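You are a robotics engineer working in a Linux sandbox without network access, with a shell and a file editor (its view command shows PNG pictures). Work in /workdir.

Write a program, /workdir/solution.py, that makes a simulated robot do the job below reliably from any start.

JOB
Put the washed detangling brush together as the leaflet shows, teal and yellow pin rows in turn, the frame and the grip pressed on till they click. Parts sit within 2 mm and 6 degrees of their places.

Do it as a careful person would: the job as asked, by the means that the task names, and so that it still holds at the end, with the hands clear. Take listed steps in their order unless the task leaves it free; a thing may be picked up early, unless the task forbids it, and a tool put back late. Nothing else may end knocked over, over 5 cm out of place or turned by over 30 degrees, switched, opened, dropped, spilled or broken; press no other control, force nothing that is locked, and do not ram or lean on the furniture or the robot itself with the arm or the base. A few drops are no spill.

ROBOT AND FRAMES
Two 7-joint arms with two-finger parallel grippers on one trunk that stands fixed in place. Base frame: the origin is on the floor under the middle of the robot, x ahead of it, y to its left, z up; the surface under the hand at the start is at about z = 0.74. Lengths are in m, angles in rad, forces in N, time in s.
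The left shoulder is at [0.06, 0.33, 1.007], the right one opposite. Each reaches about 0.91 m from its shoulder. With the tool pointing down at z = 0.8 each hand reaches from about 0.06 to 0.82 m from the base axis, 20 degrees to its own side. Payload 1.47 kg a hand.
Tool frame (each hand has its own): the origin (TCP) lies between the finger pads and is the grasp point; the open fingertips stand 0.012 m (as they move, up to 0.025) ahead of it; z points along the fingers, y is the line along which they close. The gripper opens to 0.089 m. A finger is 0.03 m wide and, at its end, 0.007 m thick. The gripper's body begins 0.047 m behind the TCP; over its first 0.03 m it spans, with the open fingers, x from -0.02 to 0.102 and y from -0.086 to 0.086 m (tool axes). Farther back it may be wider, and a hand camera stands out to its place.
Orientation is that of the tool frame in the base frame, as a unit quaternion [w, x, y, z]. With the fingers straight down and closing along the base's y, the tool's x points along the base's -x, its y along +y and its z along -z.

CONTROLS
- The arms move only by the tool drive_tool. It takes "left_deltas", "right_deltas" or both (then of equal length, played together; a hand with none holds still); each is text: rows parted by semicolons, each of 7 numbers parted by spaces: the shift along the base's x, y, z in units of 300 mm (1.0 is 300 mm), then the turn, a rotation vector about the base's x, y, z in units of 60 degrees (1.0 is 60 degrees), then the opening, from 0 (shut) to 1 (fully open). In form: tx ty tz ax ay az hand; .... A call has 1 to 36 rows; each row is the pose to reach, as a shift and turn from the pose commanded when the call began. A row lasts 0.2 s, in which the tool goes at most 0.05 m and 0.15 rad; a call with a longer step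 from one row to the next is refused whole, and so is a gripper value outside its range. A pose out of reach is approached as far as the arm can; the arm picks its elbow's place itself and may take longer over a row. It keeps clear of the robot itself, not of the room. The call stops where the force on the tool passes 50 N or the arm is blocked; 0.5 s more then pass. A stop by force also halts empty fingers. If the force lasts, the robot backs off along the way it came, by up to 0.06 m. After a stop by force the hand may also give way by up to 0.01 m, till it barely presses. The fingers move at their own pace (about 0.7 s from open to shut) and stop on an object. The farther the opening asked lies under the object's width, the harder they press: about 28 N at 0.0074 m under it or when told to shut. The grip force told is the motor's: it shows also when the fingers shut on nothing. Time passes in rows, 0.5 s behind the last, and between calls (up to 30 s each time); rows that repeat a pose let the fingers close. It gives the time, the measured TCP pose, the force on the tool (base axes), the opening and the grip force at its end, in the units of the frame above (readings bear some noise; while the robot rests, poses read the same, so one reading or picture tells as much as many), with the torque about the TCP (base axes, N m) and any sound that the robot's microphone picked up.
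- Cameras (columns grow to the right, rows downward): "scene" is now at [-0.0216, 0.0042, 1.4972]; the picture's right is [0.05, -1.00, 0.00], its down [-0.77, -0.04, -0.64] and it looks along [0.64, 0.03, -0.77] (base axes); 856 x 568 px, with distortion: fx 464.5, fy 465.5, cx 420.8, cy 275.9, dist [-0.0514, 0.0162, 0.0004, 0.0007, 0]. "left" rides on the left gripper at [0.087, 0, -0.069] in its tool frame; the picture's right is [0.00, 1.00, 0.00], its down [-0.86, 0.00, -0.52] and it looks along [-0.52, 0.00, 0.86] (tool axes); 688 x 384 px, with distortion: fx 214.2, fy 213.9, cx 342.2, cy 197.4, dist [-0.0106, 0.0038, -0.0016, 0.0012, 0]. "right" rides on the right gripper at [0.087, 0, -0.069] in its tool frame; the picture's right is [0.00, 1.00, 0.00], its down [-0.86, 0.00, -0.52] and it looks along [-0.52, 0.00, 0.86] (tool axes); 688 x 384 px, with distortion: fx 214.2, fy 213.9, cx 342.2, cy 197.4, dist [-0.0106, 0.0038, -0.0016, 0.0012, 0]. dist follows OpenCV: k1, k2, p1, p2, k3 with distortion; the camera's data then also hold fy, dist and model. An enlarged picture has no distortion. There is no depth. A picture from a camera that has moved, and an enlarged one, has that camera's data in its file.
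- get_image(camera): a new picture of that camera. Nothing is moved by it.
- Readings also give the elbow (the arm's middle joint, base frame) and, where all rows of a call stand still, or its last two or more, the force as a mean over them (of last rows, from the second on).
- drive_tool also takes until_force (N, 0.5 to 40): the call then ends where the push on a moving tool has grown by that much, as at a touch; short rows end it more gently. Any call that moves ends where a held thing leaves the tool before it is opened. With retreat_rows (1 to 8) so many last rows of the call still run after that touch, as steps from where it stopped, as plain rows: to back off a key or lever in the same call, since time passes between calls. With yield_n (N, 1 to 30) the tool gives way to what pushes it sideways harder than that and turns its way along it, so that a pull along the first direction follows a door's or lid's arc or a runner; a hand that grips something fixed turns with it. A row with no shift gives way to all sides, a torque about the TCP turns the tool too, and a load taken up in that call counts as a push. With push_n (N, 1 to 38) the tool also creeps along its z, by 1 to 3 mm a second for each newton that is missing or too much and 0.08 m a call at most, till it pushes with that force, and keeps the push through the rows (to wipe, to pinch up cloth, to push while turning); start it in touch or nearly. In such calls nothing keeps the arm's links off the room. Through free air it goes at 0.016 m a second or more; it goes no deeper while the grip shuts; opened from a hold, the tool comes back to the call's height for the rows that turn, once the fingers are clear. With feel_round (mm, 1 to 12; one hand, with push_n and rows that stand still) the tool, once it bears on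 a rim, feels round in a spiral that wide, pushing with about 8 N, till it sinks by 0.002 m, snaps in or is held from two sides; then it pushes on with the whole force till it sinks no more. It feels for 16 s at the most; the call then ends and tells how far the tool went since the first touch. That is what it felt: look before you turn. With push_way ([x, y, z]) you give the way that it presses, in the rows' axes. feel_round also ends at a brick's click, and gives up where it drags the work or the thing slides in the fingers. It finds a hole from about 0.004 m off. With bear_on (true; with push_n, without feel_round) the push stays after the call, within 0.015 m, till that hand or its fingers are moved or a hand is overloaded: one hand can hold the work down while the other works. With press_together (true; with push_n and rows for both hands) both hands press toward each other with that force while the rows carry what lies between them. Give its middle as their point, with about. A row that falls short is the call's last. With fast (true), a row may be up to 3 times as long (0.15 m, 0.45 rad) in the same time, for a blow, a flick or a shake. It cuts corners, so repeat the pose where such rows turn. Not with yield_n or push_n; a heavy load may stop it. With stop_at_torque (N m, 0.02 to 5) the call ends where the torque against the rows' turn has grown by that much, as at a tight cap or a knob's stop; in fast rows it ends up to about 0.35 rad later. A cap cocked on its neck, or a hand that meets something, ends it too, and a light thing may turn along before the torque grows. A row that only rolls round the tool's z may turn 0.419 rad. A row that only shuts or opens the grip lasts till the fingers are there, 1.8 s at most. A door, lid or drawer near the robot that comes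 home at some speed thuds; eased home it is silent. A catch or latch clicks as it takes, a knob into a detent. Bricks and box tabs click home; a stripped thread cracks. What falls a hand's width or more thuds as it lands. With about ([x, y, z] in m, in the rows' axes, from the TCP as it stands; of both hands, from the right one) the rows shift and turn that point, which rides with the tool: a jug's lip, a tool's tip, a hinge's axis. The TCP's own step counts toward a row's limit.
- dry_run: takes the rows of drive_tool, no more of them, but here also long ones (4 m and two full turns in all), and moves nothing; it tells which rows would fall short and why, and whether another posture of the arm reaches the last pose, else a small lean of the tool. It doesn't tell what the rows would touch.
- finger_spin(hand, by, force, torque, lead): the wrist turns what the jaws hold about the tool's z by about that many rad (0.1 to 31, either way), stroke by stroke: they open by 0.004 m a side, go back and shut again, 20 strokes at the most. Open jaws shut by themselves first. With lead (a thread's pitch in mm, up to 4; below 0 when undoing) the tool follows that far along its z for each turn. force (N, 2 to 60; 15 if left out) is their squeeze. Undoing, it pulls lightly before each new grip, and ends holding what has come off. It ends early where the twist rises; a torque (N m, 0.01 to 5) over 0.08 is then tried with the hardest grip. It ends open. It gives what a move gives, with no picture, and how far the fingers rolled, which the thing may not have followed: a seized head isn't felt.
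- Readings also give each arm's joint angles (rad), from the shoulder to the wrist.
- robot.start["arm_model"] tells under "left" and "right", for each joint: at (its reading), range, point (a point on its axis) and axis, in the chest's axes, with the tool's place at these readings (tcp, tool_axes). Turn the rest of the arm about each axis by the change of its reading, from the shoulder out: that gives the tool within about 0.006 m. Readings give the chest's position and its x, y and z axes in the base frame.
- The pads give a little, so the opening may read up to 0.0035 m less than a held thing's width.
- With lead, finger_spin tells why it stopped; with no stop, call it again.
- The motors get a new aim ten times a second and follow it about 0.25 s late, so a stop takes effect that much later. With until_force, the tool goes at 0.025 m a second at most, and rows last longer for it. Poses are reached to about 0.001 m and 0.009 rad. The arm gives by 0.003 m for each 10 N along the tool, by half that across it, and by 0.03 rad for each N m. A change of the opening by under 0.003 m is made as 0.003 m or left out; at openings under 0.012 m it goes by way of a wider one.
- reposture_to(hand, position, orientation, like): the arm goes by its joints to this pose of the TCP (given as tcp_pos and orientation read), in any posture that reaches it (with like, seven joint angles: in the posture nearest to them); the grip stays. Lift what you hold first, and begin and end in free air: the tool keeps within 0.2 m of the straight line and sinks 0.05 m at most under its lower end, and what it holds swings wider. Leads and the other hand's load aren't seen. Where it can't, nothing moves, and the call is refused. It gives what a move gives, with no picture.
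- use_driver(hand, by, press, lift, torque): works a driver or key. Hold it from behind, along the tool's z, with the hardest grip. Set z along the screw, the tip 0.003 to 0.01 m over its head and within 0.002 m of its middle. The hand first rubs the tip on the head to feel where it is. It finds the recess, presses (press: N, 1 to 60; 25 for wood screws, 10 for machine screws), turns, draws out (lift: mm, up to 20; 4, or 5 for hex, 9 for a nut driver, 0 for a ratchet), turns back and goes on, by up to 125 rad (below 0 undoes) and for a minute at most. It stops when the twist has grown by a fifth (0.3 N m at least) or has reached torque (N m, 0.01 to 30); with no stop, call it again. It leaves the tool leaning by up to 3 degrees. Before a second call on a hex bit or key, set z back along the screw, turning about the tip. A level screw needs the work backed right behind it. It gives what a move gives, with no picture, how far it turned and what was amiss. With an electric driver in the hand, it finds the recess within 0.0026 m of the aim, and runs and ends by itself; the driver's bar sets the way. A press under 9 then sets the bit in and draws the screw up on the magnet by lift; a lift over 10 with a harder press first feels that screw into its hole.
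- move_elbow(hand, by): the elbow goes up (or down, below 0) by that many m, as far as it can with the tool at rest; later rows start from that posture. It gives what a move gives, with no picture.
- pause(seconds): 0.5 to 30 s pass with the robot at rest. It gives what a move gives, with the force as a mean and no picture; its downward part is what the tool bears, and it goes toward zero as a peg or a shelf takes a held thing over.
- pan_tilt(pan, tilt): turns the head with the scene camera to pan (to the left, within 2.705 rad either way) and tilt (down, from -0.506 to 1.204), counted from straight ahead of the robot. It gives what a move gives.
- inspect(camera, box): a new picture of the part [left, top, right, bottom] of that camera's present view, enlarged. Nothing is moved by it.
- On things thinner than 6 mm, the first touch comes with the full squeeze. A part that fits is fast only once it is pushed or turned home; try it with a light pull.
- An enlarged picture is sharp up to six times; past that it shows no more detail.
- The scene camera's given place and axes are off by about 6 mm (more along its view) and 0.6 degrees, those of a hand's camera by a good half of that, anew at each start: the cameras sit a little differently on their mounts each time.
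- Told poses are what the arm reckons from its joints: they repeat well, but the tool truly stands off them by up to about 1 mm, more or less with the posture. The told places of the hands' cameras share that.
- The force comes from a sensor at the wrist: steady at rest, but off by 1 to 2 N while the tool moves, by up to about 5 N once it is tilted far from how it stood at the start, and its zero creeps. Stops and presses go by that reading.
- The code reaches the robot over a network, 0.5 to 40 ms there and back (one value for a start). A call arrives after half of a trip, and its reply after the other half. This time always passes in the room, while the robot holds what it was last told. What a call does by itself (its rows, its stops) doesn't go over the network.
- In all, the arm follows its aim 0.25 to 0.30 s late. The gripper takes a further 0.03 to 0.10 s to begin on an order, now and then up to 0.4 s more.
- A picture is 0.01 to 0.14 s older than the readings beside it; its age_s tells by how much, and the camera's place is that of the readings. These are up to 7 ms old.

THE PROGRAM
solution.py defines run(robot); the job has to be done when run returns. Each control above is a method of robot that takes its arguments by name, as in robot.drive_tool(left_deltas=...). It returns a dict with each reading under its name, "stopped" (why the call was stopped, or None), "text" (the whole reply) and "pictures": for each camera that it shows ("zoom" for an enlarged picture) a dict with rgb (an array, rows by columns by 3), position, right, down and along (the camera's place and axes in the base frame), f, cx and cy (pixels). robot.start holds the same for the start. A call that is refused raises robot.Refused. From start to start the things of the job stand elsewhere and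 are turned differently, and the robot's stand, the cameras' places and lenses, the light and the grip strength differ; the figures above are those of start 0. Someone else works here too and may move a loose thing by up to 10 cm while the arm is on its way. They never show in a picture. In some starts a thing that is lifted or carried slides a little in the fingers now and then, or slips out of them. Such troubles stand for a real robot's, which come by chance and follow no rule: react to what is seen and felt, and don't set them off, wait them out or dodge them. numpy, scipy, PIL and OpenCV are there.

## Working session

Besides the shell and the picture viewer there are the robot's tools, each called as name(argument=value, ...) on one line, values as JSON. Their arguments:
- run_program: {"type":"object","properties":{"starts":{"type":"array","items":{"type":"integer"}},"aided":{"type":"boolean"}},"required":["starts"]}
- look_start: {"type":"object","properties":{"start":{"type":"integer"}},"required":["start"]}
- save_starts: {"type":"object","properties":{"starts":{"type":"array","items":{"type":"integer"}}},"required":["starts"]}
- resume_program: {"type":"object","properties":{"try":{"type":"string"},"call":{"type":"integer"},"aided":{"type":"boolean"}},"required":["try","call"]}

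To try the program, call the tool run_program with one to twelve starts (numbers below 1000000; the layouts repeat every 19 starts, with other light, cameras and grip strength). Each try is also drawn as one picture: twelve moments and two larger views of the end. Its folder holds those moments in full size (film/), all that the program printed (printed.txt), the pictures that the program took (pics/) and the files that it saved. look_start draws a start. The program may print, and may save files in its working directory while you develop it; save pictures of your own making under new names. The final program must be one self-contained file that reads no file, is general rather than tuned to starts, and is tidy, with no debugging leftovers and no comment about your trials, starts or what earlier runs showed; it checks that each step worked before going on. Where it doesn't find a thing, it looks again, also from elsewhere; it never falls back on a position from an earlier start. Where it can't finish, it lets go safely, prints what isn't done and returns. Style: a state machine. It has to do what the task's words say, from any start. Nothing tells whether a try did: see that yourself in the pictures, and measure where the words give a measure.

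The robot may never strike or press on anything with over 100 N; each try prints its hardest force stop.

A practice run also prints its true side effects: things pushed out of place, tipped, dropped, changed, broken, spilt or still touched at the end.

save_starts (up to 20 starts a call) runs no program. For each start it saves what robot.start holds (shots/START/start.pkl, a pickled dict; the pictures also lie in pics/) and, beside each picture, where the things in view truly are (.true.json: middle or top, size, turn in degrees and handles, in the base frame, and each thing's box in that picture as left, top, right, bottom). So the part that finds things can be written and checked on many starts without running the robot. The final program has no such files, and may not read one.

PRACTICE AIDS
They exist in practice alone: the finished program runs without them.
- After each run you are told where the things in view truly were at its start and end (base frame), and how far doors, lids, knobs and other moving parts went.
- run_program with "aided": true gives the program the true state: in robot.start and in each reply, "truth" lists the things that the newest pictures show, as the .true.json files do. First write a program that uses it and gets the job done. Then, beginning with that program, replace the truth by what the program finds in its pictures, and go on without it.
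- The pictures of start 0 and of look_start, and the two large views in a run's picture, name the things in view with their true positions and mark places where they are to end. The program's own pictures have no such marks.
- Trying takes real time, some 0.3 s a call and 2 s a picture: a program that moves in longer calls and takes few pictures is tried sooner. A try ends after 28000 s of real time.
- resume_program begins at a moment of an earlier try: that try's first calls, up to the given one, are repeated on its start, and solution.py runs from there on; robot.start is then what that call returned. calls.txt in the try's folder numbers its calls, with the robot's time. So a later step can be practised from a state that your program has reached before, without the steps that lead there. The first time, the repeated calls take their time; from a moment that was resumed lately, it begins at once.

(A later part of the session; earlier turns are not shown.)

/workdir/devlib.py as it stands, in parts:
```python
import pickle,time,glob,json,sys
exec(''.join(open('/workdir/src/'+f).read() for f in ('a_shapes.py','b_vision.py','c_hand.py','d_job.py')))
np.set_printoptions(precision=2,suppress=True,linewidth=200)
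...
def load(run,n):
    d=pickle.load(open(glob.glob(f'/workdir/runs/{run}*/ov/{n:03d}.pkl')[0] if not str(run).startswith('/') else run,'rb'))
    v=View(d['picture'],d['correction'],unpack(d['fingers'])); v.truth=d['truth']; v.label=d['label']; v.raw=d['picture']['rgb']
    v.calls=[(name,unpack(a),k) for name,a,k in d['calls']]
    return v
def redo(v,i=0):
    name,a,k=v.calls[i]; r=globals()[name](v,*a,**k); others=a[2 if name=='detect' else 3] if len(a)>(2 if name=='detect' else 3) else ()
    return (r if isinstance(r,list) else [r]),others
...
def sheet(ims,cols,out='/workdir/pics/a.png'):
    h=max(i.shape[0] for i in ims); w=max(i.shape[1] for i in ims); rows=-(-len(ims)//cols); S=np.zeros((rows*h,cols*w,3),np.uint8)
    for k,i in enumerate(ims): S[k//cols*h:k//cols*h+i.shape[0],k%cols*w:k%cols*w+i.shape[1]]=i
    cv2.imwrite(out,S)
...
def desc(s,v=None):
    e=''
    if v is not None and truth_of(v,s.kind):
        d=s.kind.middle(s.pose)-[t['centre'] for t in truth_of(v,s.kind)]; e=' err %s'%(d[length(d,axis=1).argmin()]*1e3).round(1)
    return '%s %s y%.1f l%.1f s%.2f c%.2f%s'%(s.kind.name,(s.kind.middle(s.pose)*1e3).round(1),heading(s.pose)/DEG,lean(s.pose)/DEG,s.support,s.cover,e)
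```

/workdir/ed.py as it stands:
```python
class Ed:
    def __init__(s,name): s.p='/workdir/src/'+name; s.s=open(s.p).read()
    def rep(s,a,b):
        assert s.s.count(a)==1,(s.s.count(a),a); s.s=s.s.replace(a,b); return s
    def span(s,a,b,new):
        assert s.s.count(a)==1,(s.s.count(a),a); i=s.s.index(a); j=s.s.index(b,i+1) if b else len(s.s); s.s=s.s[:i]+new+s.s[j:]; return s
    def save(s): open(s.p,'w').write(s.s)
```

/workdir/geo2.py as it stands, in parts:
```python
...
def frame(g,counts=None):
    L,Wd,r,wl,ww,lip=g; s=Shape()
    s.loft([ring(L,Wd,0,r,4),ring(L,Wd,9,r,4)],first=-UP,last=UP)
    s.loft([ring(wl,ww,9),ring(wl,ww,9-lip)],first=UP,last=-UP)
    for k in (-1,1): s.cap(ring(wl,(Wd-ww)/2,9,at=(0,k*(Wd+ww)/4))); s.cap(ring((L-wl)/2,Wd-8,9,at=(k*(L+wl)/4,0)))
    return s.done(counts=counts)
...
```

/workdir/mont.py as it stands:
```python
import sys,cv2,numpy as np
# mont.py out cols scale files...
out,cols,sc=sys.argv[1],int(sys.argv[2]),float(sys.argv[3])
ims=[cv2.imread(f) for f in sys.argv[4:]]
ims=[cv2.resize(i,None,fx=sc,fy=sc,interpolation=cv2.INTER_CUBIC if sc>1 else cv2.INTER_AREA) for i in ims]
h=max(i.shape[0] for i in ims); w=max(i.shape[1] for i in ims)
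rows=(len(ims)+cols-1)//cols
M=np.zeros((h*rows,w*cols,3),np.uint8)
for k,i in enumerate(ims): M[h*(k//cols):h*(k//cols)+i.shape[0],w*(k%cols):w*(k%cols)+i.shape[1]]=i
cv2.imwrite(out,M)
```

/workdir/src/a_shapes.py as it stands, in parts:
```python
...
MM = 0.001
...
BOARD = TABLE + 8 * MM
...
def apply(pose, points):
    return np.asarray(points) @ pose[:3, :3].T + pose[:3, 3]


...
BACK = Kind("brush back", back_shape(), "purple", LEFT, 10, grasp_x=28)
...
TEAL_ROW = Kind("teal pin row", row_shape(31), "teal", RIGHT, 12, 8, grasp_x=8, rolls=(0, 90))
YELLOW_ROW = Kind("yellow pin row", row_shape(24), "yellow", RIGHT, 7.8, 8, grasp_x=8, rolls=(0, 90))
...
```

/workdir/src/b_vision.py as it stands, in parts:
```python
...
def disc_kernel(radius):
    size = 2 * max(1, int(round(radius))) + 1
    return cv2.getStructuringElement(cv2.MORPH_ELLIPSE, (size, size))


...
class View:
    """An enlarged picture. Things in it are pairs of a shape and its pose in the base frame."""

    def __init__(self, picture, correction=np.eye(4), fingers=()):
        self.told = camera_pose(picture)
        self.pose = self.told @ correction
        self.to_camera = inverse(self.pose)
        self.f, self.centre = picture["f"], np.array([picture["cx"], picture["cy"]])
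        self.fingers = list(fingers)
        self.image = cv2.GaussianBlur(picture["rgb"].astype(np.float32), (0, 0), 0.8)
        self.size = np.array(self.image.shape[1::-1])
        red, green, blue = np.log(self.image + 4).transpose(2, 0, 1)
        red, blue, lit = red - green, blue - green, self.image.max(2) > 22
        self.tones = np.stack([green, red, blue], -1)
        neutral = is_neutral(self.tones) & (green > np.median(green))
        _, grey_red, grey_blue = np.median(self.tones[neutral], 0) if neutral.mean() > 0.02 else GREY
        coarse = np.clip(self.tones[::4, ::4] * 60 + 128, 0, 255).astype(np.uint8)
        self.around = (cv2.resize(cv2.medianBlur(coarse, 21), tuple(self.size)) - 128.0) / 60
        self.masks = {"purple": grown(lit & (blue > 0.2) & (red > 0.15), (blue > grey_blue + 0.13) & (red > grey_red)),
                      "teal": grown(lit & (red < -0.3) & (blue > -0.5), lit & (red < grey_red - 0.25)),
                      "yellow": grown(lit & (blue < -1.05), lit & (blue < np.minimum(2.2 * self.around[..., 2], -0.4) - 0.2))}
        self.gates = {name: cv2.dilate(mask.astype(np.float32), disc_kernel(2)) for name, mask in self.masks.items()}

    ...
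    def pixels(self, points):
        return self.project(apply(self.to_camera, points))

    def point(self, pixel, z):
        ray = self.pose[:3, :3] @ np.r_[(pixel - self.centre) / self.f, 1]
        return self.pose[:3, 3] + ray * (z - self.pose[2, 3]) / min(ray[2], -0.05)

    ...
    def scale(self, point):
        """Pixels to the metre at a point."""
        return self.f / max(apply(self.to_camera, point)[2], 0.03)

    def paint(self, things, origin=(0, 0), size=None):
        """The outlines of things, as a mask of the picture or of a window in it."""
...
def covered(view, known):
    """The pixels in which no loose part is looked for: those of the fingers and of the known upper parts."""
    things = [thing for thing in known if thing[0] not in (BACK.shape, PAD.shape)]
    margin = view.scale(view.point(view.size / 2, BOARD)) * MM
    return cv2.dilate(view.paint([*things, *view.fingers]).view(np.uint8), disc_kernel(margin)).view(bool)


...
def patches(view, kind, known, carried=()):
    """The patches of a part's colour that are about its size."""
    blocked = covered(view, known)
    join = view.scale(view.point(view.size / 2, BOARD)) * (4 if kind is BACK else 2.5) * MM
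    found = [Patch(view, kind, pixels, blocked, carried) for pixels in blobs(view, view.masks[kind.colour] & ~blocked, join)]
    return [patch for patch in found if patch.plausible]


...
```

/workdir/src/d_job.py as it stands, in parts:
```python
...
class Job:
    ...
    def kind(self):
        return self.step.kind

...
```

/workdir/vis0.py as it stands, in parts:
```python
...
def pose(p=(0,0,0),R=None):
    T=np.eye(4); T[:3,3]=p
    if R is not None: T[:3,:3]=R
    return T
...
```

```bash
cd /workdir; python3 summ.py 021 22
```

```text
== 021_start10 t 612 | JUDGE ['pad in the back off [ 40.9 132.7  -9. ] tilt 0', 'teal pin row in slot 1 off [ 99.2 -24.4  -4. ] tilt 0', 'teal pin row in END todo ['pad in the back', 'teal pin row in slot 1', 'teal pin row in slot 3', 'teal pin row in slot 5', 'teal pin row in slot 7 ELBOW (np.float64(-0.431), 6, 'find brush back ') | snaps 0
   L37 c83 ALIGN [pad in th] -> RECOVER 1 >> row 13 (left hand): the held thing left the tool; the commanded pose is now 
   L41 c85 LET_GO [pad in th] -> FIND 2 
   L44 c90 PICK [pad in th] -> PICK 3 
   L50 c98 PICK [pad in th] -> PICK 4 
   L68 c116 LET_GO [pad in th] -> FIND 6 
== 021_start13 t 1036 | JUDGE ['yellow pin row in slot 2 off [ -32.  -148.3  -18.5] tilt 105', 'yellow pin row in slot 4 off [ -32.  -174.3  -18.5] tilt 1 END todo ['yellow pin row in slot 2', 'yellow pin row in slot 4', 'yellow pin row in slot 6'] ELBOW (np.float64(-0.431), 329, 'find yellow pin ') | snaps 0
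   L65 c108 CARRY [teal 1] -> RECOVER 1 >> DROP u=0.28 at [484.8 -92.9 849.4]
   L68 c111 LET_GO [teal 1] -> FIND 2 
   L103 c152 CARRY [teal 3] -> RECOVER 1 >> DROP u=0.70 at [351.8  -2.1 849.2]
   L106 c156 LET_GO [teal 3] -> FIND 2 
   L114 c171 LAY_DOWN [teal 3] -> FIND 3 
   L152 c233 CARRY [teal 5] -> RECOVER 1 >> row 3 (right hand): the held thing left the tool; the commanded pose is now ; >> DROP u=0.35 at [417.9 -65
   L156 c237 LET_GO [teal 5] -> FIND 2 
   L194 c293 CARRY [teal 7] -> RECOVER 1 >> DROP u=0.96 at [357.6  47.5 833. ]
   L197 c300 LET_GO [teal 7] -> FIND 2 
   L227 c334 PICK [yellow 2] -> RECOVER 1 >> row 5 (right hand): the held thing left the tool; the commanded pose is now 
   L237 c342 LET_GO [yellow 2] -> FIND 2 
   L244 c362 CARRY [yellow 2] -> RECOVER 3 >> row 4 (right hand): the held thing left the tool; the commanded pose is now 
   L247 c364 LET_GO [yellow 2] -> FIND 4 
   L250 c375 PICK [yellow 2] -> FIND 5 
   L271 c408 CHECK [yellow 2] -> FIND 6 
   L298 c462 WITHDRAW [yellow 2] -> ALIGN 7 
   L306 c469 LAY_DOWN [yellow 2] -> FIND 8 
   L313 c490 FIND_BRUSH [yellow 2] -> CHECK 9 
   L315 c495 CHECK [yellow 2] -> FIND 10 
   L329 c520 PICK [yellow 2] -> FIND 11 
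   L347 c559 LAY_DOWN [yellow 2] -> FIND 12 
   L394 c639 PICK [yellow 2] -> PICK 16 
   ... 1 more
== 021_start15 t 1258 | JUDGE ['teal pin row in slot 5 off [ 0.  25.7 -1. ] tilt 0', 'yellow pin row in slot 6 off [  0.  -26.3  -0.5] tilt 0', 'frame pre END todo ['yellow pin row in slot 6'] ELBOW (np.float64(-0.655), 562, 'hand_over yellow') | snaps 0
   L63 c112 CARRY [teal 1] -> RECOVER 1 >> DROP u=0.85 at [381.2 -32.7 849.5]
   L66 c116 LET_GO [teal 1] -> FIND 2 
   L74 c135 LAY_DOWN [teal 1] -> FIND 3 
   L110 c209 CARRY [teal 3] -> RECOVER 1 >> DROP u=0.26 at [527.8 -55.7 849.7]
   L113 c212 LET_GO [teal 3] -> FIND 2 
   L121 c231 ALIGN [teal 3] -> RECOVER 3 >> row 2 (right hand): the held thing left the tool; the commanded pose is now 
   L125 c232 LET_GO [teal 3] -> FIND 4 
   L133 c249 LAY_DOWN [teal 3] -> FIND 5 
   L170 c323 CARRY [teal 5] -> RECOVER 1 >> DROP u=0.60 at [503.6   2.2 849.6]
   L173 c327 LET_GO [teal 5] -> FIND 2 
   L181 c346 LAY_DOWN [teal 5] -> FIND 3 
   L218 c421 CARRY [teal 7] -> RECOVER 1 >> DROP u=0.94 at [373.8  34.3 832.5]
   L221 c426 LET_GO [teal 7] -> FIND 2 
   L258 c478 CARRY [yellow 2] -> RECOVER 1 >> DROP u=0.56 at [628.5 -68.9 850.2]
   L261 c481 LET_GO [yellow 2] -> FIND 2 
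   L299 c526 CARRY [yellow 4] -> RECOVER 1 >> DROP u=0.76 at [362.4   7.4 849.8]
   L302 c530 LET_GO [yellow 4] -> FIND 2 
   L341 c603 CARRY [yellow 6] -> RECOVER 1 >> DROP u=0.77 at [372.9  18.5 849.7]
   L344 c607 LET_GO [yellow 6] -> FIND 2 
   L351 c624 LET_GO [yellow 6] -> FIND 3 
   L363 c647 LAY_DOWN [yellow 6] -> FIND 4 
   L367 c663 PICK [yellow 6] -> RECOVER 5 >> row 5 (right hand): the held thing left the tool; the commanded pose is now 
   ... 3 more
== 021_start18 t 1552 | JUDGE ['yellow pin row in slot 2 off [  13.4 -146.3  -21.5] tilt 90', 'yellow pin row in slot 4 off [  12.9 -172.3  -21.5] tilt 90 END todo ['yellow pin row in slot 2', 'yellow pin row in slot 4', 'yellow pin row in slot 6'] ELBOW (np.float64(-0.53), 844, 'pick yellow pin ') | snaps 0
   L63 c113 CARRY [teal 1] -> RECOVER 1 >> DROP u=0.83 at [364.  -34.3 850. ]
   L66 c117 LET_GO [teal 1] -> FIND 2 
   L99 c170 CARRY [teal 3] -> RECOVER 1 >> DROP u=0.73 at [365.7 -23.  850.5]
   L102 c174 LET_GO [teal 3] -> FIND 2 
   L136 c235 LET_GO [teal 5] -> FIND 1 
   L147 c268 CARRY [teal 5] -> RECOVER 2 >> DROP u=0.34 at [ 387.1 -122.   851.7]
   L150 c272 LET_GO [teal 5] -> FIND 3 
   L188 c342 CARRY [teal 7] -> RECOVER 1 >> DROP u=0.67 at [368.8  35.  850.5]
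   L191 c346 LET_GO [teal 7] -> FIND 2 
   L210 c373 CHECK [teal 7] -> FIND 3 
   L238 c412 CHECK [teal 7] -> FIND 4 
   L266 c449 WITHDRAW [teal 7] -> ALIGN 5 
   L306 c497 WITHDRAW [teal 7] -> ALIGN 7 
   L319 c507 LAY_DOWN [teal 7] -> FIND 8 
   L334 c541 PICK [teal 7] -> FIND 10 
   L339 c556 PICK [teal 7] -> FIND 11 
   L433 c716 CARRY [yellow 2] -> RECOVER 1 >> DROP u=0.02 at [661.9 -42.9 847. ]
   L436 c719 LET_GO [yellow 2] -> FIND 2 
   L444 c737 LAY_DOWN [yellow 2] -> FIND 3 
   L448 c753 PICK [yellow 2] -> FIND 4 
   L453 c768 PICK [yellow 2] -> FIND 5 
```

```bash
cd /workdir; sed -n 30,95p runs/021_start10/log.txt | cut -c1-150
```

```text
  104 c75 PICK [pad in the back] try 0 left gap 88.8
      grasp left upright w48 room 9.0 pitch 0 held [ 0.   0.  28.4] awk 0.0 way 0/0
      v21 detect slotted pad [507.5 578.6 754.2] y138.9 l0.4 s0.90 c1.00 err [1.5 0.6 1.2] tilt 0
      grasp left upright w48 room 9.0 pitch 0 held [ 0.   0.  28.4] awk 0.0 way 0/0
      v22 measure slotted pad [507.2 578.5 754.1] y138.9 l0.3 s0.91 c1.00 err [1.2 0.5 1.1] tilt 0
      feel left 6N -> False left [-0.5  0.2  0. ] f [ 0.   0.1 -0.1] gap 65.9
  125 c83 CARRY [pad in the back] try 0 left gap 48.0
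  125 c83 ALIGN [pad in the back] try 0 left gap 48.0
      >> stopped in row 13 (left hand): the held thing left the tool; the commanded pose is now the measured one
      !! Trouble stopped in row 13 (left hand): the held thing left the tool; the commanded pose is now the measured one
  129 c85 RECOVER [pad in the back] try 1 left gap 0.0
  129 c85 LET_GO [pad in the back] try 1 left gap 0.0
  131 c87 FIND [pad in the back] try 2 left gap 4.0
      v24 detect slotted pad [416.9 128.7 746. ] y92.1 l0.6 s0.75 c1.00 err [ 0.9 -0.3  1. ] tilt 0
  133 c90 PICK [pad in the back] try 2 left gap 88.8
      grasp left upright w48 room 9.0 pitch -6 held [ 0.7  0.  29.9] awk 0.0 way 0/0
      v25 detect slotted pad [416.2 128.5 746.3] y92.0 l0.4 s0.91 c1.00 err [ 0.2 -0.5  1.3] tilt 0
      grasp left upright w48 room 9.0 pitch -6 held [ 0.7  0.  29.9] awk 0.0 way 0/0
      v26 measure slotted pad [416.2 128.9 746.1] y92.0 l0.3 s0.92 c1.00 err [ 0.2 -0.1  1.1] tilt 0
      feel left 6N -> True left [-0.2 -0.6  3.7] f [-0.2  0.3  0.8] gap 65.9
  153 c98 PICK [pad in the back] try 3 left gap 65.9
      grasp left upright w48 room 9.0 pitch -6 held [ 0.7  0.  29.9] awk 0.0 way 40/40
      v27 detect slotted pad [416.1 128.6 746.1] y92.0 l0.4 s0.92 c1.00 err [ 0.1 -0.4  1.1] tilt 0
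      grasp left upright w48 room 9.0 pitch -6 held [ 0.7  0.  29.9] awk 0.0 way 40/40
      v28 measure slotted pad [416.2 128.6 746.1] y92.0 l0.3 s0.94 c1.00 err [ 0.2 -0.4  1.1] tilt 0
      feel left 6N -> True left [ 0.4 -0.5  4.1] f [-0.1  0.4  1.1] gap 65.9
  165 c104 PICK [pad in the back] try 4 left gap 65.9
      grasp left upright w48 room 9.0 pitch -6 held [ 0.7  0.  29.9] awk 0.0 way 80/80
      v29 detect slotted pad [416.1 128.7 745.8] y92.0 l0.4 s0.93 c1.00 err [ 0.1 -0.3  0.8] tilt 0
      grasp left upright w48 room 9.0 pitch -6 held [ 0.7  0.  29.9] awk 0.0 way 80/80
      v30 measure slotted pad [416.3 129.  746.2] y92.0 l0.3 s0.93 c1.00 err [0.3 0.  1.2] tilt 0
      feel left 6N -> True left [ 0.5 -0.7  3.9] f [0.2 0.4 1.1] gap 65.9
  177 c110 PICK [pad in the back] try 5 left gap 65.9
      grasp left upright w48 room 9.0 pitch -6 held [ 0.7  0.  29.9] awk 0.0 way 120/120
      v31 detect slotted pad [416.2 128.6 746.1] y92.0 l0.4 s0.91 c1.00 err [ 0.2 -0.4  1.1] tilt 0
      grasp left upright w48 room 9.0 pitch -6 held [ 0.7  0.  29.9] awk 0.0 way 120/120
      v32 measure slotted pad [416.4 129.  745.8] y92.1 l0.3 s0.94 c1.00 err [ 0.4 -0.   0.8] tilt 0
      feel left 6N -> False left [-0.4 -0.2 -0.2] f [0.2 0.1 0. ] gap 65.9
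  193 c116 LET_GO [pad in the back] try 5 left gap 54.4
  196 c118 FIND [pad in the back] try 6 left gap 59.5
      v34 detect slotted pad [420.4 129.4 745.5] y92.6 l0.3 s0.77 c1.00 err [1.4 0.4 0.5] tilt 0
  199 c122 PICK [pad in the back] try 6 left gap 88.3
      grasp left upright w48 room 9.0 pitch -6 held [ 0.7  0.  29.9] awk 0.0 way 0/0
      v35 detect slotted pad [420.2 129.3 745.9] y92.5 l0.3 s0.90 c1.00 err [1.2 0.3 0.9] tilt 0
      grasp left upright w48 room 9.0 pitch 0 held [ 0.   0.  28.4] awk 0.0 way 0/0
      v36 measure slotted pad [420.1 129.4 746.1] y92.5 l0.3 s0.88 c1.00 err [1.1 0.4 1.1] tilt 0
      feel left 6N -> False left [ 0.3  0.3 -0.5] f [ 0.3  0.  -0.1] gap 65.6
  222 c129 LET_GO [pad in the back] try 6 left gap 54.1
  224 c131 FIND [pad in the back] try 7 left gap 58.9
      v38 detect slotted pad [425.4 129.1 746.2] y92.5 l0.8 s0.77 c1.00 err [1.4 0.1 1.2] tilt 0
  227 c135 PICK [pad in the back] try 7 left gap 88.8
      grasp left upright w48 room 9.0 pitch 0 held [ 0.   0.  28.4] awk 0.0 way 0/0
      v39 detect slotted pad [424.6 128.9 745.7] y92.2 l0.3 s0.88 c1.00 err [ 0.6 -0.1  0.7] tilt 0
      grasp left upright w48 room 9.0 pitch 0 held [ 0.   0.  28.4] awk 0.0 way 0/0
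      v40 measure slotted pad [424.7 129.  746. ] y92.2 l0.3 s0.89 c1.00 err [0.7 0.  1. ] tilt 0
      feel left 6N -> False left [ 0.3 -0.5  0.2] f [ 0.6  0.  -0.3] gap 65.6
  255 c142 LET_GO [pad in the back] try 7 left gap 54.1
  258 c144 FIND [pad in the back] try 8 left gap 58.9
      v42 detect slotted pad [430.4 128.9 746.3] y92.5 l0.7 s0.79 c1.00 err [ 1.4 -0.1  1.3] tilt 0
  261 c148 PICK [pad in the back] try 8 left gap 88.8
      grasp left upright w48 room 9.0 pitch 0 held [ 0.   0.  28.4] awk 0.0 way 0/0
      v43 detect slotted pad [429.7 128.8 746. ] y92.3 l0.3 s0.87 c1.00 err [ 0.7 -0.2  1. ] tilt 0
      grasp left upright w48 room 9.0 pitch 0 held [ 0.   0.  28.4] awk 0.0 way 0/0
      v44 measure slotted pad [429.6 128.9 746.1] y92.2 l0.3 s0.89 c1.00 err [ 0.6 -0.1  1.1] tilt 0
      feel left 6N -> False left [ 0.2  0.4 -0. ] f [0.4 0.1 0.1] gap 65.6
  283 c155 LET_GO [pad in the back] try 8 left gap 54.4
```

```bash
cd /workdir && sed -n 220,330p runs/021_start13/log.txt | grep -v "measure brush\|measure teal\|fit teal\|measure slotted\|!! Trouble" | sed 's/yellow pin row/Y/; s/the commanded pose is now the measured one//' | cut -c1-125
```

```text
  485 c327 PRESS [teal pin row in slot 7] try 2 right gap 88.7
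  485 c327 NEXT_STEP [teal pin row in slot 7] try 2 right gap 88.7
  485 c327 FIND [Y in slot 2] try 0 right gap 88.7
      v79 detect Y [593.7 -95.9 760. ] y-1.5 l1.4 s0.69 c1.00 err [-0.3  1.1 -0. ] tilt 0
      v79 detect Y [595.2 -40.9 760. ] y-1.9 l1.1 s0.60 c0.99 err [0.2 1.1 0. ] tilt 0
  494 c334 PICK [Y in slot 2] try 0 right gap 88.7
      grasp right upright w5 room 9.0 pitch 0 held [ 8.  -0.  40.8] awk 0.0 way 0/1164
      v80 detect Y [593.  -95.8 760.2] y-1.4 l0.6 s0.68 c1.00 err [-1.   1.2  0.2] tilt 0
      v80 detect Y [594.6 -40.5 760.1] y-1.6 l1.0 s0.59 c0.88 err [-0.4  1.5  0.1] tilt 0
      grasp right upright w5 room 9.0 pitch 0 held [ 8.  -0.  40.8] awk 0.0 way 0/1164
      v81 measure Y [593.  -96.  760.2] y-1.5 l0.6 s0.77 c0.97 err [-1.   1.   0.2] tilt 0
      feel right 6N -> False left [-0.3  0.1  0.1] f [-0.3  0.3  0.3] gap 22.7
      >> stopped in row 5 (right hand): the held thing left the tool; 
  505 c342 RECOVER [Y in slot 2] try 1 right gap 0.0
  505 c342 LET_GO [Y in slot 2] try 1 right gap 0.0
  507 c344 FIND [Y in slot 2] try 2 right gap 4.0
      v84 examine Y [591.2 -95.7 760. ] y-1.1 l0.7 s0.61 c0.91 err [0.2 1.3 0. ] tilt 0
  517 c354 PICK [Y in slot 2] try 2 right gap 88.5
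      grasp right upright w5 room 9.0 pitch 0 held [ 8.  -0.  40.8] awk 0.0 way 0/1528
      v85 measure Y [591.1 -95.9 760.1] y-0.9 l0.4 s0.69 c1.00 err [0.1 1.1 0.1] tilt 0
      feel right 6N -> False left [ 0.4  0.5 -0. ] f [-0.4 -0.1  0.2] gap 23.2
  532 c362 CARRY [Y in slot 2] try 2 right gap 4.5
      >> stopped in row 4 (right hand): the held thing left the tool; 
  534 c364 RECOVER [Y in slot 2] try 3 right gap 0.0
  534 c364 LET_GO [Y in slot 2] try 3 right gap 0.0
  536 c366 FIND [Y in slot 2] try 4 right gap 4.0
      v88 examine Y [526.1 -86.1 766.1] y-14.5 l26.2 s0.29 c0.80 err [-2.9 -0.1 -0.9] tilt 105 BAD
  546 c375 PICK [Y in slot 2] try 4 right gap 88.5
      grasp right other w42 room 9.0 pitch -24 held [-3.5 -1.6 21.5] awk 0.0 way 6/3001
      v89 measure Y [525.9 -86.1 766.3] y-14.4 l26.2 s0.20 c0.55 err [-3.1 -0.1 -0.7] tilt 105 BAD
  556 c380 FIND [Y in slot 2] try 5 right gap 59.5
      v92 examine Y [526.4 -84.9 766.1] y-8.8 l17.7 s0.28 c0.83 err [-2.6  1.1 -0.9] tilt 105 BAD
  568 c390 PICK [Y in slot 2] try 5 right gap 88.5
      grasp right upright w5 room 9.0 pitch 0 held [ 8.  -0.  40.8] awk 0.0 way 0/2820
      v93 measure Y [526.6 -84.6 766.1] y-10.1 l17.7 s0.37 c0.87 err [-2.4  1.4 -0.9] tilt 105 BAD
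      feel right 6N -> False left [0.1 0.1 0.2] f [-0.3 -0.4 -0.1] gap 22.5
  585 c398 CARRY [Y in slot 2] try 5 right gap 4.7
  585 c398 ALIGN [Y in slot 2] try 5 right gap 4.7
      feel right 7N -> False left [ 0.2  0.5 -0.3] f [-0.5 -0.3  0.4] gap 4.7
      v94 measure Y [359.8 -19.9 801. ] y1.2 l1.2 s0.62 c1.00 err [-2.2  1.1 -2. ] tilt 121
      v94 measure Y [360.5 -19.8 801.8] y1.2 l13.3 s0.76 c1.00 err [-1.5  1.2 -1.2] tilt 121
      feel right 7N -> False left [ 0.5  0.4 -0.2] f [-0.3 -0.5 -0.1] gap 4.7
      v95 measure Y [359.2 -20.2 775.4] y0.2 l13.1 s0.70 c1.00 err [-2.8  0.8 -1.6] tilt 107
      v95 measure Y [355.8 -20.2 771.7] y0.3 l6.7 s0.76 c1.00 err [-6.2  0.8 -5.3] tilt 107
  592 c404 INSERT [Y in slot 2] try 5 right gap 4.7
      feel right 8N -> False left [0.3 0.2 1.6] f [-0.8 -0.6  3.1] gap 4.7
  598 c408 CHECK [Y in slot 2] try 5 right gap 8.0
      v96 fit Y [359.8 -19.3 761.8] y-179.9 l0.7 s0.17 c0.67 err [-4.2  0.7 -8.2] tilt 105 BAD
      v97 fit Y [360. -19. 763.] y179.8 l0.4 s0.23 c0.78 err [-4.  1. -7.] tilt 105 BAD
      v98 fit Y [359.8 -20.1 762. ] y-180.0 l0.9 s0.13 c0.45 err [-4.2 -0.1 -8. ] tilt 105 BAD
  614 c421 FIND [Y in slot 2] try 6 right gap 88.7
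      v101 examine Y: none
      v103 examine Y: none
      v106 examine Y [594.6 -41.1 759.9] y-1.7 l0.2 s0.62 c0.91 err [-0.4  0.9 -0.1] tilt 0
  653 c449 PICK [Y in slot 2] try 6 right gap 88.7
      grasp right upright w5 room 9.0 pitch 0 held [ 8.  -0.  40.8] awk 0.0 way 0/2021
      v107 measure Y [594.4 -40.9 760.1] y-1.6 l0.2 s0.71 c0.99 err [-0.6  1.1  0.1] tilt 0
      feel right 6N -> False left [0.3 0.8 0.5] f [-0.4 -0.3  0.3] gap 22.7
  670 c457 CARRY [Y in slot 2] try 6 right gap 4.5
  670 c457 ALIGN [Y in slot 2] try 6 right gap 4.5
      feel right 7N -> False left [1.  1.3 3. ] f [-0.6 -0.2  4.6] gap 4.5
      v108 measure Y [361.9 -17.7 803.5] y-0.5 l1.9 s0.82 c1.00 err [-2.1  1.3  0.5] tilt 7
      v108 measure Y [363.3 -17.7 804.2] y-0.3 l8.3 s0.90 c1.00 err [-0.7  1.3  1.2] tilt 7
      feel right 7N -> True left [ 0.1  2.6 15.1] f [-0.2 -0.4 -0.3] gap 4.5
  677 c462 WITHDRAW [Y in slot 2] try 6 right gap 4.5
  678 c464 ALIGN [Y in slot 2] try 7 right gap 4.5
      feel right 7N -> False left [ 0.1 -0.4 -0.6] f [-0.4 -0.1  0. ] gap 4.5
      v109 measure Y [360.9 -19.3 800.7] y1.5 l1.1 s0.45 c1.00 err [-3.1  1.7 -8.3] tilt 29
      v109 measure Y [361.9 -19.5 806.8] y1.1 l6.2 s0.54 c1.00 err [-2.1  1.5 -2.2] tilt 29
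      feel right 7N -> True left [-1.9  0.3 14.8] f [-0.2 -0.4  0.5] gap 4.5
  683 c468 WITHDRAW [Y in slot 2] try 7 right gap 4.5
  684 c469 LAY_DOWN [Y in slot 2] try 7 right gap 4.5
      feel right 4N -> True left [ 0.3 -0.1  8.4] f [-0.5 -0.4  0.7] gap 4.5
  693 c475 FIND [Y in slot 2] try 8 right gap 24.0
  693 c475 CHECK [Y in slot 2] try 8 right gap 24.0
  711 c490 FIND_BRUSH [Y in slot 2] try 8 right gap 88.7
      v114 detect brush back [369.7  61.1 747.6] y92.5 l0.8 s0.63 c0.96 err [-0.3  1.1 -0.4] tilt 0
  720 c495 CHECK [Y in slot 2] try 9 left gap 88.7
      v115 fit Y [372.7 -18.3 762.9] y-176.9 l0.3 s0.22 c0.61 err [-5.3 -0.3 -7.1] tilt 105 BAD
      v116 fit Y [373.5 -18.4 763.7] y-176.9 l1.9 s0.20 c0.51 err [-4.5 -0.4 -6.3] tilt 105 BAD
      v117 fit Y [372.4 -18.2 762.2] y-177.2 l0.8 s0.17 c0.64 err [-5.6 -0.2 -7.8] tilt 105 BAD
  737 c509 FIND [Y in slot 2] try 10 left gap 88.7
      v120 examine Y [373.8 -16.8 765.3] y-2.2 l9.8 s0.28 c0.77 err [-4.2  1.2 -4.7] tilt 105 BAD
  752 c520 PICK [Y in slot 2] try 10 right gap 88.7
      grasp right upright w5 room 1.5 pitch 18 held [ 1.2 -0.  46.9] awk 0.0 way 0/5387
```

```bash
cd /workdir && python3 mont.py pics/a.png 3 0.62 runs/021_start13/ov/{087,088,093,094,096,097}.jpg
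```

```text
(no output)
```

View /workdir/pics/a.png

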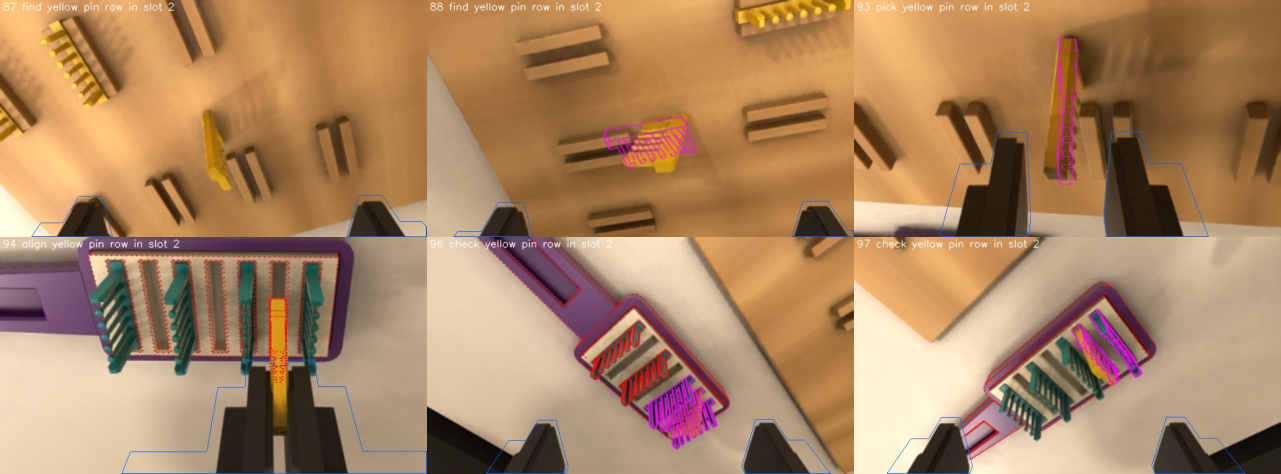

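```bash
cd /workdir && cat > lg.sh <<'EOF'
#!/bin/sh
# lg.sh run from to : compact log
sed -n "$2,$3p" runs/$1/log.txt | grep -v "measure brush\|measure slotted\|!! Trouble\| CARRY \|NEXT_STEP\| RECOVER \|feel .* False\|${4:-@@@}" | sed 's/yellow pin row/Y/g; s/teal pin row/T/g; s/ in slot//; s/the commanded pose is now the measured one//; s/  */ /g; s/\[ /[/g; s/stopped in //; s/ right / R /; s/ left / L /' | cut -c1-115
EOF
chmod +x lg.sh; ./lg.sh 021_start18 433 500 | head -48
```

```text
 >> DROP u=0.02 at [661.9 -42.9 847. ]
 1076 c719 LET_GO [Y 2] try 1 R gap 0.0
 1078 c721 FIND [Y 2] try 2 R gap 4.1
 v173 examine Y [666.6 -37.3 757.8] y125.7 l88.5 s0.75 c1.00 err [-0.4 0.7 0.8] tilt 90
 1087 c729 PICK [Y 2] try 2 R gap 88.7
 grasp R other w24 room 4.0 pitch -24 held [8.6 -12. 24.5] awk 0.0 way 13/2282
 v174 measure Y [666.1 -37.4 757.5] y126.0 l89.0 s0.95 c0.96 err [-0.9 0.6 0.5] tilt 90
 1105 c737 LAY_DOWN [Y 2] try 2 R gap 24.1
 feel R 4N -> True L [0.2 -0.1 9. ] f [-1. -0.9 2. ] gap 24.1
 1115 c743 FIND [Y 2] try 3 R gap 43.5
 v177 examine Y [399.3 -167.6 742. ] y-178.6 l85.1 s0.61 c0.99 err [0.3 0.4 0. ] tilt 90
 1129 c753 PICK [Y 2] try 3 R gap 88.7
 grasp R passable w42 room 9.0 pitch 0 held [-6. -0. 20.7] awk 0.0 way 4/144
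 v178 measure Y [399.2 -166.4 742.3] y-178.3 l85.0 s0.52 c0.58 err [0.2 1.6 0.3] tilt 90
 1143 c758 FIND [Y 2] try 4 R gap 59.8
 v181 examine Y [399.3 -167.7 742. ] y-178.6 l86.3 s0.66 c0.98 err [0.3 0.3 -0. ] tilt 90
 1156 c768 PICK [Y 2] try 4 R gap 88.7
 grasp R passable w42 room 9.0 pitch 0 held [-6. 0. 20.6] awk 0.0 way 4/138
 v182 measure Y [399.2 -166.8 742.3] y-178.2 l86.6 s0.54 c0.57 err [0.2 1.2 0.3] tilt 90
 1169 c773 FIND [Y 2] try 5 R gap 59.8
 v185 examine Y [399.3 -167.6 742. ] y-178.7 l86.1 s0.65 c0.99 err [0.3 0.4 -0. ] tilt 90
 1182 c783 PICK [Y 2] try 5 R gap 88.7
 grasp R passable w42 room 9.0 pitch 0 held [-6. 0. 20.6] awk 0.0 way 1/134
 v186 measure Y [399.1 -166.9 742.2] y-178.1 l86.3 s0.53 c0.60 err [0.1 1.1 0.2] tilt 90
 1196 c788 FIND [Y 2] try 6 R gap 59.8
 v189 examine Y [399.4 -167.5 742.3] y-178.6 l87.4 s0.67 c0.99 err [0.4 0.5 0.3] tilt 90
 1209 c798 PICK [Y 2] try 6 R gap 88.7
 grasp R passable w42 room 9.0 pitch 0 held [-6. 0. 20.6] awk 0.0 way 10/138
 v190 measure Y [399.2 -166.6 742.5] y-178.3 l87.6 s0.56 c0.57 err [0.2 1.4 0.5] tilt 90
 1222 c803 FIND [Y 2] try 7 R gap 59.8
 v193 examine Y [399.4 -167.5 742.2] y-178.6 l86.4 s0.66 c1.00 err [0.4 0.5 0.2] tilt 90
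 1235 c813 PICK [Y 2] try 7 R gap 88.7
 grasp R passable w42 room 9.0 pitch 0 held [-6. 0. 20.6] awk 0.0 way 5/138
 v194 measure Y [399.2 -167.3 742.3] y-178.3 l86.6 s0.54 c0.59 err [0.2 0.7 0.3] tilt 90
 1249 c818 FIND [Y 2] try 8 R gap 59.8
 v197 examine Y [399. -167.9 741.5] y-178.7 l85.6 s0.65 c1.00 err [-0. 0.1 -0.5] tilt 90
 1262 c828 PICK [Y 2] try 8 R gap 88.7
 grasp R passable w42 room 9.0 pitch 0 held [-6. 0. 20.6] awk 0.0 way 4/145
 v198 measure Y [399.1 -166.3 742. ] y-178.0 l85.5 s0.52 c0.56 err [0.1 1.7 -0. ] tilt 90
 1275 c833 FIND [Y 2] try 9 R gap 59.8
 v201 examine Y [399.4 -167.9 742.4] y-178.6 l87.4 s0.67 c0.99 err [0.4 0.1 0.4] tilt 90
 1288 c843 PICK [Y 2] try 9 R gap 88.7
 grasp R passable w42 room 9.0 pitch 0 held [-6. 0. 20.6] awk 0.0 way 5/126
 v202 measure Y [398.9 -167.8 742.5] y-178.2 l87.6 s0.55 c0.57 err [-0.1 0.2 0.5] tilt 90
 1302 c848 FIND [Y 2] try 10 R gap 59.8
 v205 examine Y [399.1 -167.9 741.9] y-178.6 l87.4 s0.68 c0.99 err [0.1 0.1 -0.1] tilt 90
 1314 c858 PICK [Y 2] try 10 R gap 88.7
 grasp R passable w42 room 9.0 pitch 0 held [-6. 0. 20.5] awk 0.0 way 6/140
```

```bash
cd /workdir && cat > t10.py <<'EOF'
from devlib import *
ims=[]
for n in map(int,sys.argv[2:]):
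    v=load(sys.argv[1],n); kind=YELLOW_ROW if 'yellow' in v.label else TEAL_ROW
    im=v.raw[...,::-1].copy(); cs,_=cv2.findContours(v.masks[kind.colour].astype(np.uint8),cv2.RETR_LIST,cv2.CHAIN_APPROX_SIMPLE); cv2.drawContours(im,cs,-1,(0,0,255),1)
    ims.append(cv2.resize(im,None,fx=0.8,fy=0.8))
sheet(ims,2)
EOF
python3 t10.py 021_start18 177 178; python3 - <<'EOF'
from devlib import *
v=load('021_start18',178); name,a,k=v.calls[0]; kind,P=a[0],a[1]
u=v.pixels(apply(P,kind.shape.skin)).round().astype(int); t=v.tones[u[:,1],u[:,0]]; print(np.percentile(t,[5,25,50,75,95],axis=0), np.median(v.tones.reshape(-1,3),0), np.median(v.around[u[:,1],u[:,0]],0))
EOF
```

```text
[[ 4.    0.12 -1.36]
 [ 4.74  0.19 -1.08]
 [ 5.03  0.21 -0.95]
 [ 5.12  0.23 -0.7 ]
 [ 5.27  0.27 -0.26]] [ 5.08  0.07 -0.16] [ 2.12  0.18 -0.83]
```

View /workdir/pics/a.png

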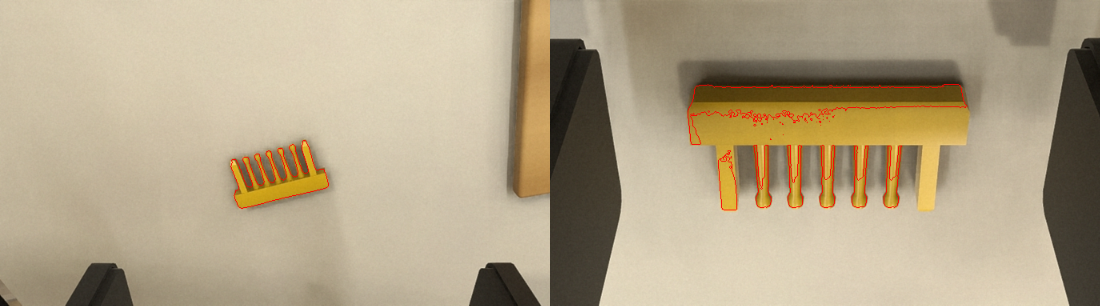

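```bash
cd /workdir && python3 - <<'EOF'
from ed import Ed
Ed('b_vision.py').rep("""        coarse = np.clip(self.tones[::4, ::4] * 60 + 128, 0, 255).astype(np.uint8)
""","""        self.zoom = self.scale(self.point(self.size / 2, BOARD)) * MM
        stride = max(4, int(2.2 * self.zoom))
        coarse = np.clip(self.tones[::stride, ::stride] * 60 + 128, 0, 255).astype(np.uint8)
""").rep("""    margin = view.scale(view.point(view.size / 2, BOARD)) * MM
    return cv2.dilate(view.paint([*things, *view.fingers]).view(np.uint8), disc_kernel(margin)).view(bool)""","""    return cv2.dilate(view.paint([*things, *view.fingers]).view(np.uint8), disc_kernel(view.zoom)).view(bool)""").rep("""    join = view.scale(view.point(view.size / 2, BOARD)) * (4 if kind is BACK else 2.5) * MM
""","""    join = view.zoom * (4 if kind is BACK else 2.5)
""").rep('''    """An enlarged picture. Things in it are pairs of a shape and its pose in the base frame."""''','''    """An enlarged picture, with zoom pixels to the mm. Things in it are pairs of a shape and its pose."""''').save()
EOF
python3 - <<'EOF'
from devlib import *
v=load('021_start18',178); print(v.zoom,desc(redo(v)[0][0],v))
EOF
./lg.sh 021_start18 191 300 "fit teal.*c1.00\|grasp" | head -50
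```

```text
8.332964789194785 yellow pin row [ 399.2 -166.6  742.5] y-178.5 l85.1 s0.65 c0.95 err [0.2 1.4 0.5]
 525 c346 LET_GO [T 7] try 1 R gap 0.0
 527 c348 FIND [T 7] try 2 R gap 4.1
 v82 examine T [391.7 36.1 777.5] y-0.8 l7.6 s0.35 c0.92 err [-3.3 1.1 3.5] tilt 79 BAD
 537 c357 PICK [T 7] try 2 R gap 88.7
 v83 measure T [391.7 35.9 777.4] y-1.6 l7.6 s0.43 c0.98 err [-3.3 0.9 3.4] tilt 79 BAD
 554 c364 ALIGN [T 7] try 2 R gap 4.8
 v84 measure T [383. 36.8 804.3] y0.4 l0.7 s0.49 c0.98 err [-3. 1.8 2.3] tilt 71
 v84 measure T [376.6 36.2 791.6] y0.9 l3.2 s0.78 c1.00 err [-9.4 1.2 -10.4] tilt 71
 v85 measure T [390.5 37.4 792.5] y0.7 l2.9 s0.49 c0.98 err [-3.5 0.4 2.5] tilt 74
 v85 measure T [385.1 37.6 781.7] y0.4 l2.3 s0.80 c1.00 err [-8.9 0.6 -8.3] tilt 74
 559 c369 INSERT [T 7] try 2 R gap 4.8
 566 c373 CHECK [T 7] try 2 R gap 8.2
 v86 fit T [382.8 37.9 765.4] y-179.6 l1.6 s0.23 c0.69 err [-12.2 0.9 -8.6] tilt 79 BAD
 v87 fit T [382.6 37.9 767.1] y-179.2 l0.2 s0.17 c0.55 err [-12.4 0.9 -6.9] tilt 79 BAD
 v88 fit T [382.6 39. 765.9] y-179.4 l0.5 s0.21 c0.55 err [-12.4 2. -8.1] tilt 79 BAD
 583 c386 FIND [T 7] try 3 R gap 88.7
 v91 examine T [392.5 37.9 776.3] y-3.0 l4.1 s0.34 c0.91 err [-2.5 0.9 2.3] tilt 79 BAD
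 595 c396 PICK [T 7] try 3 R gap 88.7
 v92 measure T [392.9 38. 776.2] y-3.5 l4.2 s0.45 c0.96 err [-2.1 1. 2.2] tilt 79 BAD
 612 c403 ALIGN [T 7] try 3 R gap 4.8
 v93 measure T [381.4 37.7 804.1] y0.9 l1.1 s0.53 c0.97 err [-3.6 0.7 1.1] tilt 75
 v93 measure T [374. 37.8 790.8] y0.3 l5.5 s0.87 c1.00 err [-11. 0.8 -12.2] tilt 75
 v94 measure T [393.1 39. 793.4] y-0.1 l6.4 s0.54 c0.95 err [-2.9 1. 2.4] tilt 80
 v94 measure T [384.8 39.1 781.3] y0.3 l0.7 s0.83 c1.00 err [-11.2 1.1 -9.7] tilt 80
 617 c408 INSERT [T 7] try 3 R gap 4.8
 624 c412 CHECK [T 7] try 3 R gap 8.2
 v95 fit T [383.2 39.9 765.8] y-179.0 l0.3 s0.19 c0.77 err [-10.8 0.9 -8.2] tilt 79 BAD
 v96 fit T [382.8 39.1 766.1] y-179.9 l0.8 s0.16 c0.53 err [-11.2 0.1 -7.9] tilt 79 BAD
 v97 fit T [383.4 40.1 766.6] y179.7 l1.1 s0.18 c0.61 err [-10.6 1.1 -7.4] tilt 79 BAD
 641 c425 FIND [T 7] try 4 R gap 88.4
 v100 examine T [391.5 40. 776.3] y-2.3 l5.7 s0.34 c0.93 err [-2.5 1. 2.3] tilt 79 BAD
 653 c435 PICK [T 7] try 4 R gap 88.4
 v101 measure T [391.7 40.5 776.2] y-3.2 l5.6 s0.45 c0.98 err [-2.3 1.5 2.2] tilt 79 BAD
 670 c442 ALIGN [T 7] try 4 R gap 4.8
 v102 measure T [382.4 40.4 803.3] y0.5 l0.4 s0.54 c1.00 err [-3.6 1.4 1.3] tilt 74
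 v102 measure T [375.5 40. 790.6] y1.0 l5.7 s0.88 c1.00 err [-10.5 1. -11.4] tilt 74
 v103 measure T [392.4 42. 793.5] y-0.9 l5.6 s0.65 c1.00 err [-2.6 1. 1.5] tilt 80
 v103 measure T [392.3 42. 793.3] y-1.0 l5.6 s0.63 c1.00 err [-2.7 1. 1.3] tilt 80
 675 c447 INSERT [T 7] try 4 R gap 4.8
 feel R 8N -> True L [0.9 0.1 11. ] f [-1.3 0. 1. ] gap 4.8
 680 c449 WITHDRAW [T 7] try 4 R gap 4.8
 681 c450 ALIGN [T 7] try 5 R gap 4.8
 v104 measure T [383.2 41.7 804.7] y-0.2 l0.3 s0.72 c1.00 err [-3.8 0.7 0.7] tilt 74
 v104 measure T [378.4 41.7 795.2] y-0.2 l5.5 s0.81 c1.00 err [-8.6 0.7 -8.8] tilt 74
 v105 measure T [389.9 42.2 789.6] y-0.3 l5.3 s0.53 c1.00 err [-3.1 1.2 1.6] tilt 79
 v105 measure T [381.8 42.2 777.8] y-0.2 l2.9 s0.85 c1.00 err [-11.2 1.2 -10.2] tilt 79
 685 c455 INSERT [T 7] try 5 R gap 4.8
 693 c460 CHECK [T 7] try 5 R gap 8.2
 v106 fit T [383.6 42.1 766.1] y179.8 l1.0 s0.21 c0.65 err [-12.4 1.1 -7.9] tilt 78 BAD
 v106 fit T [384.4 16.8 766.4] y179.9 l3.2 s0.56 c0.99 err [0.4 1.8 -0.6] tilt 0
```

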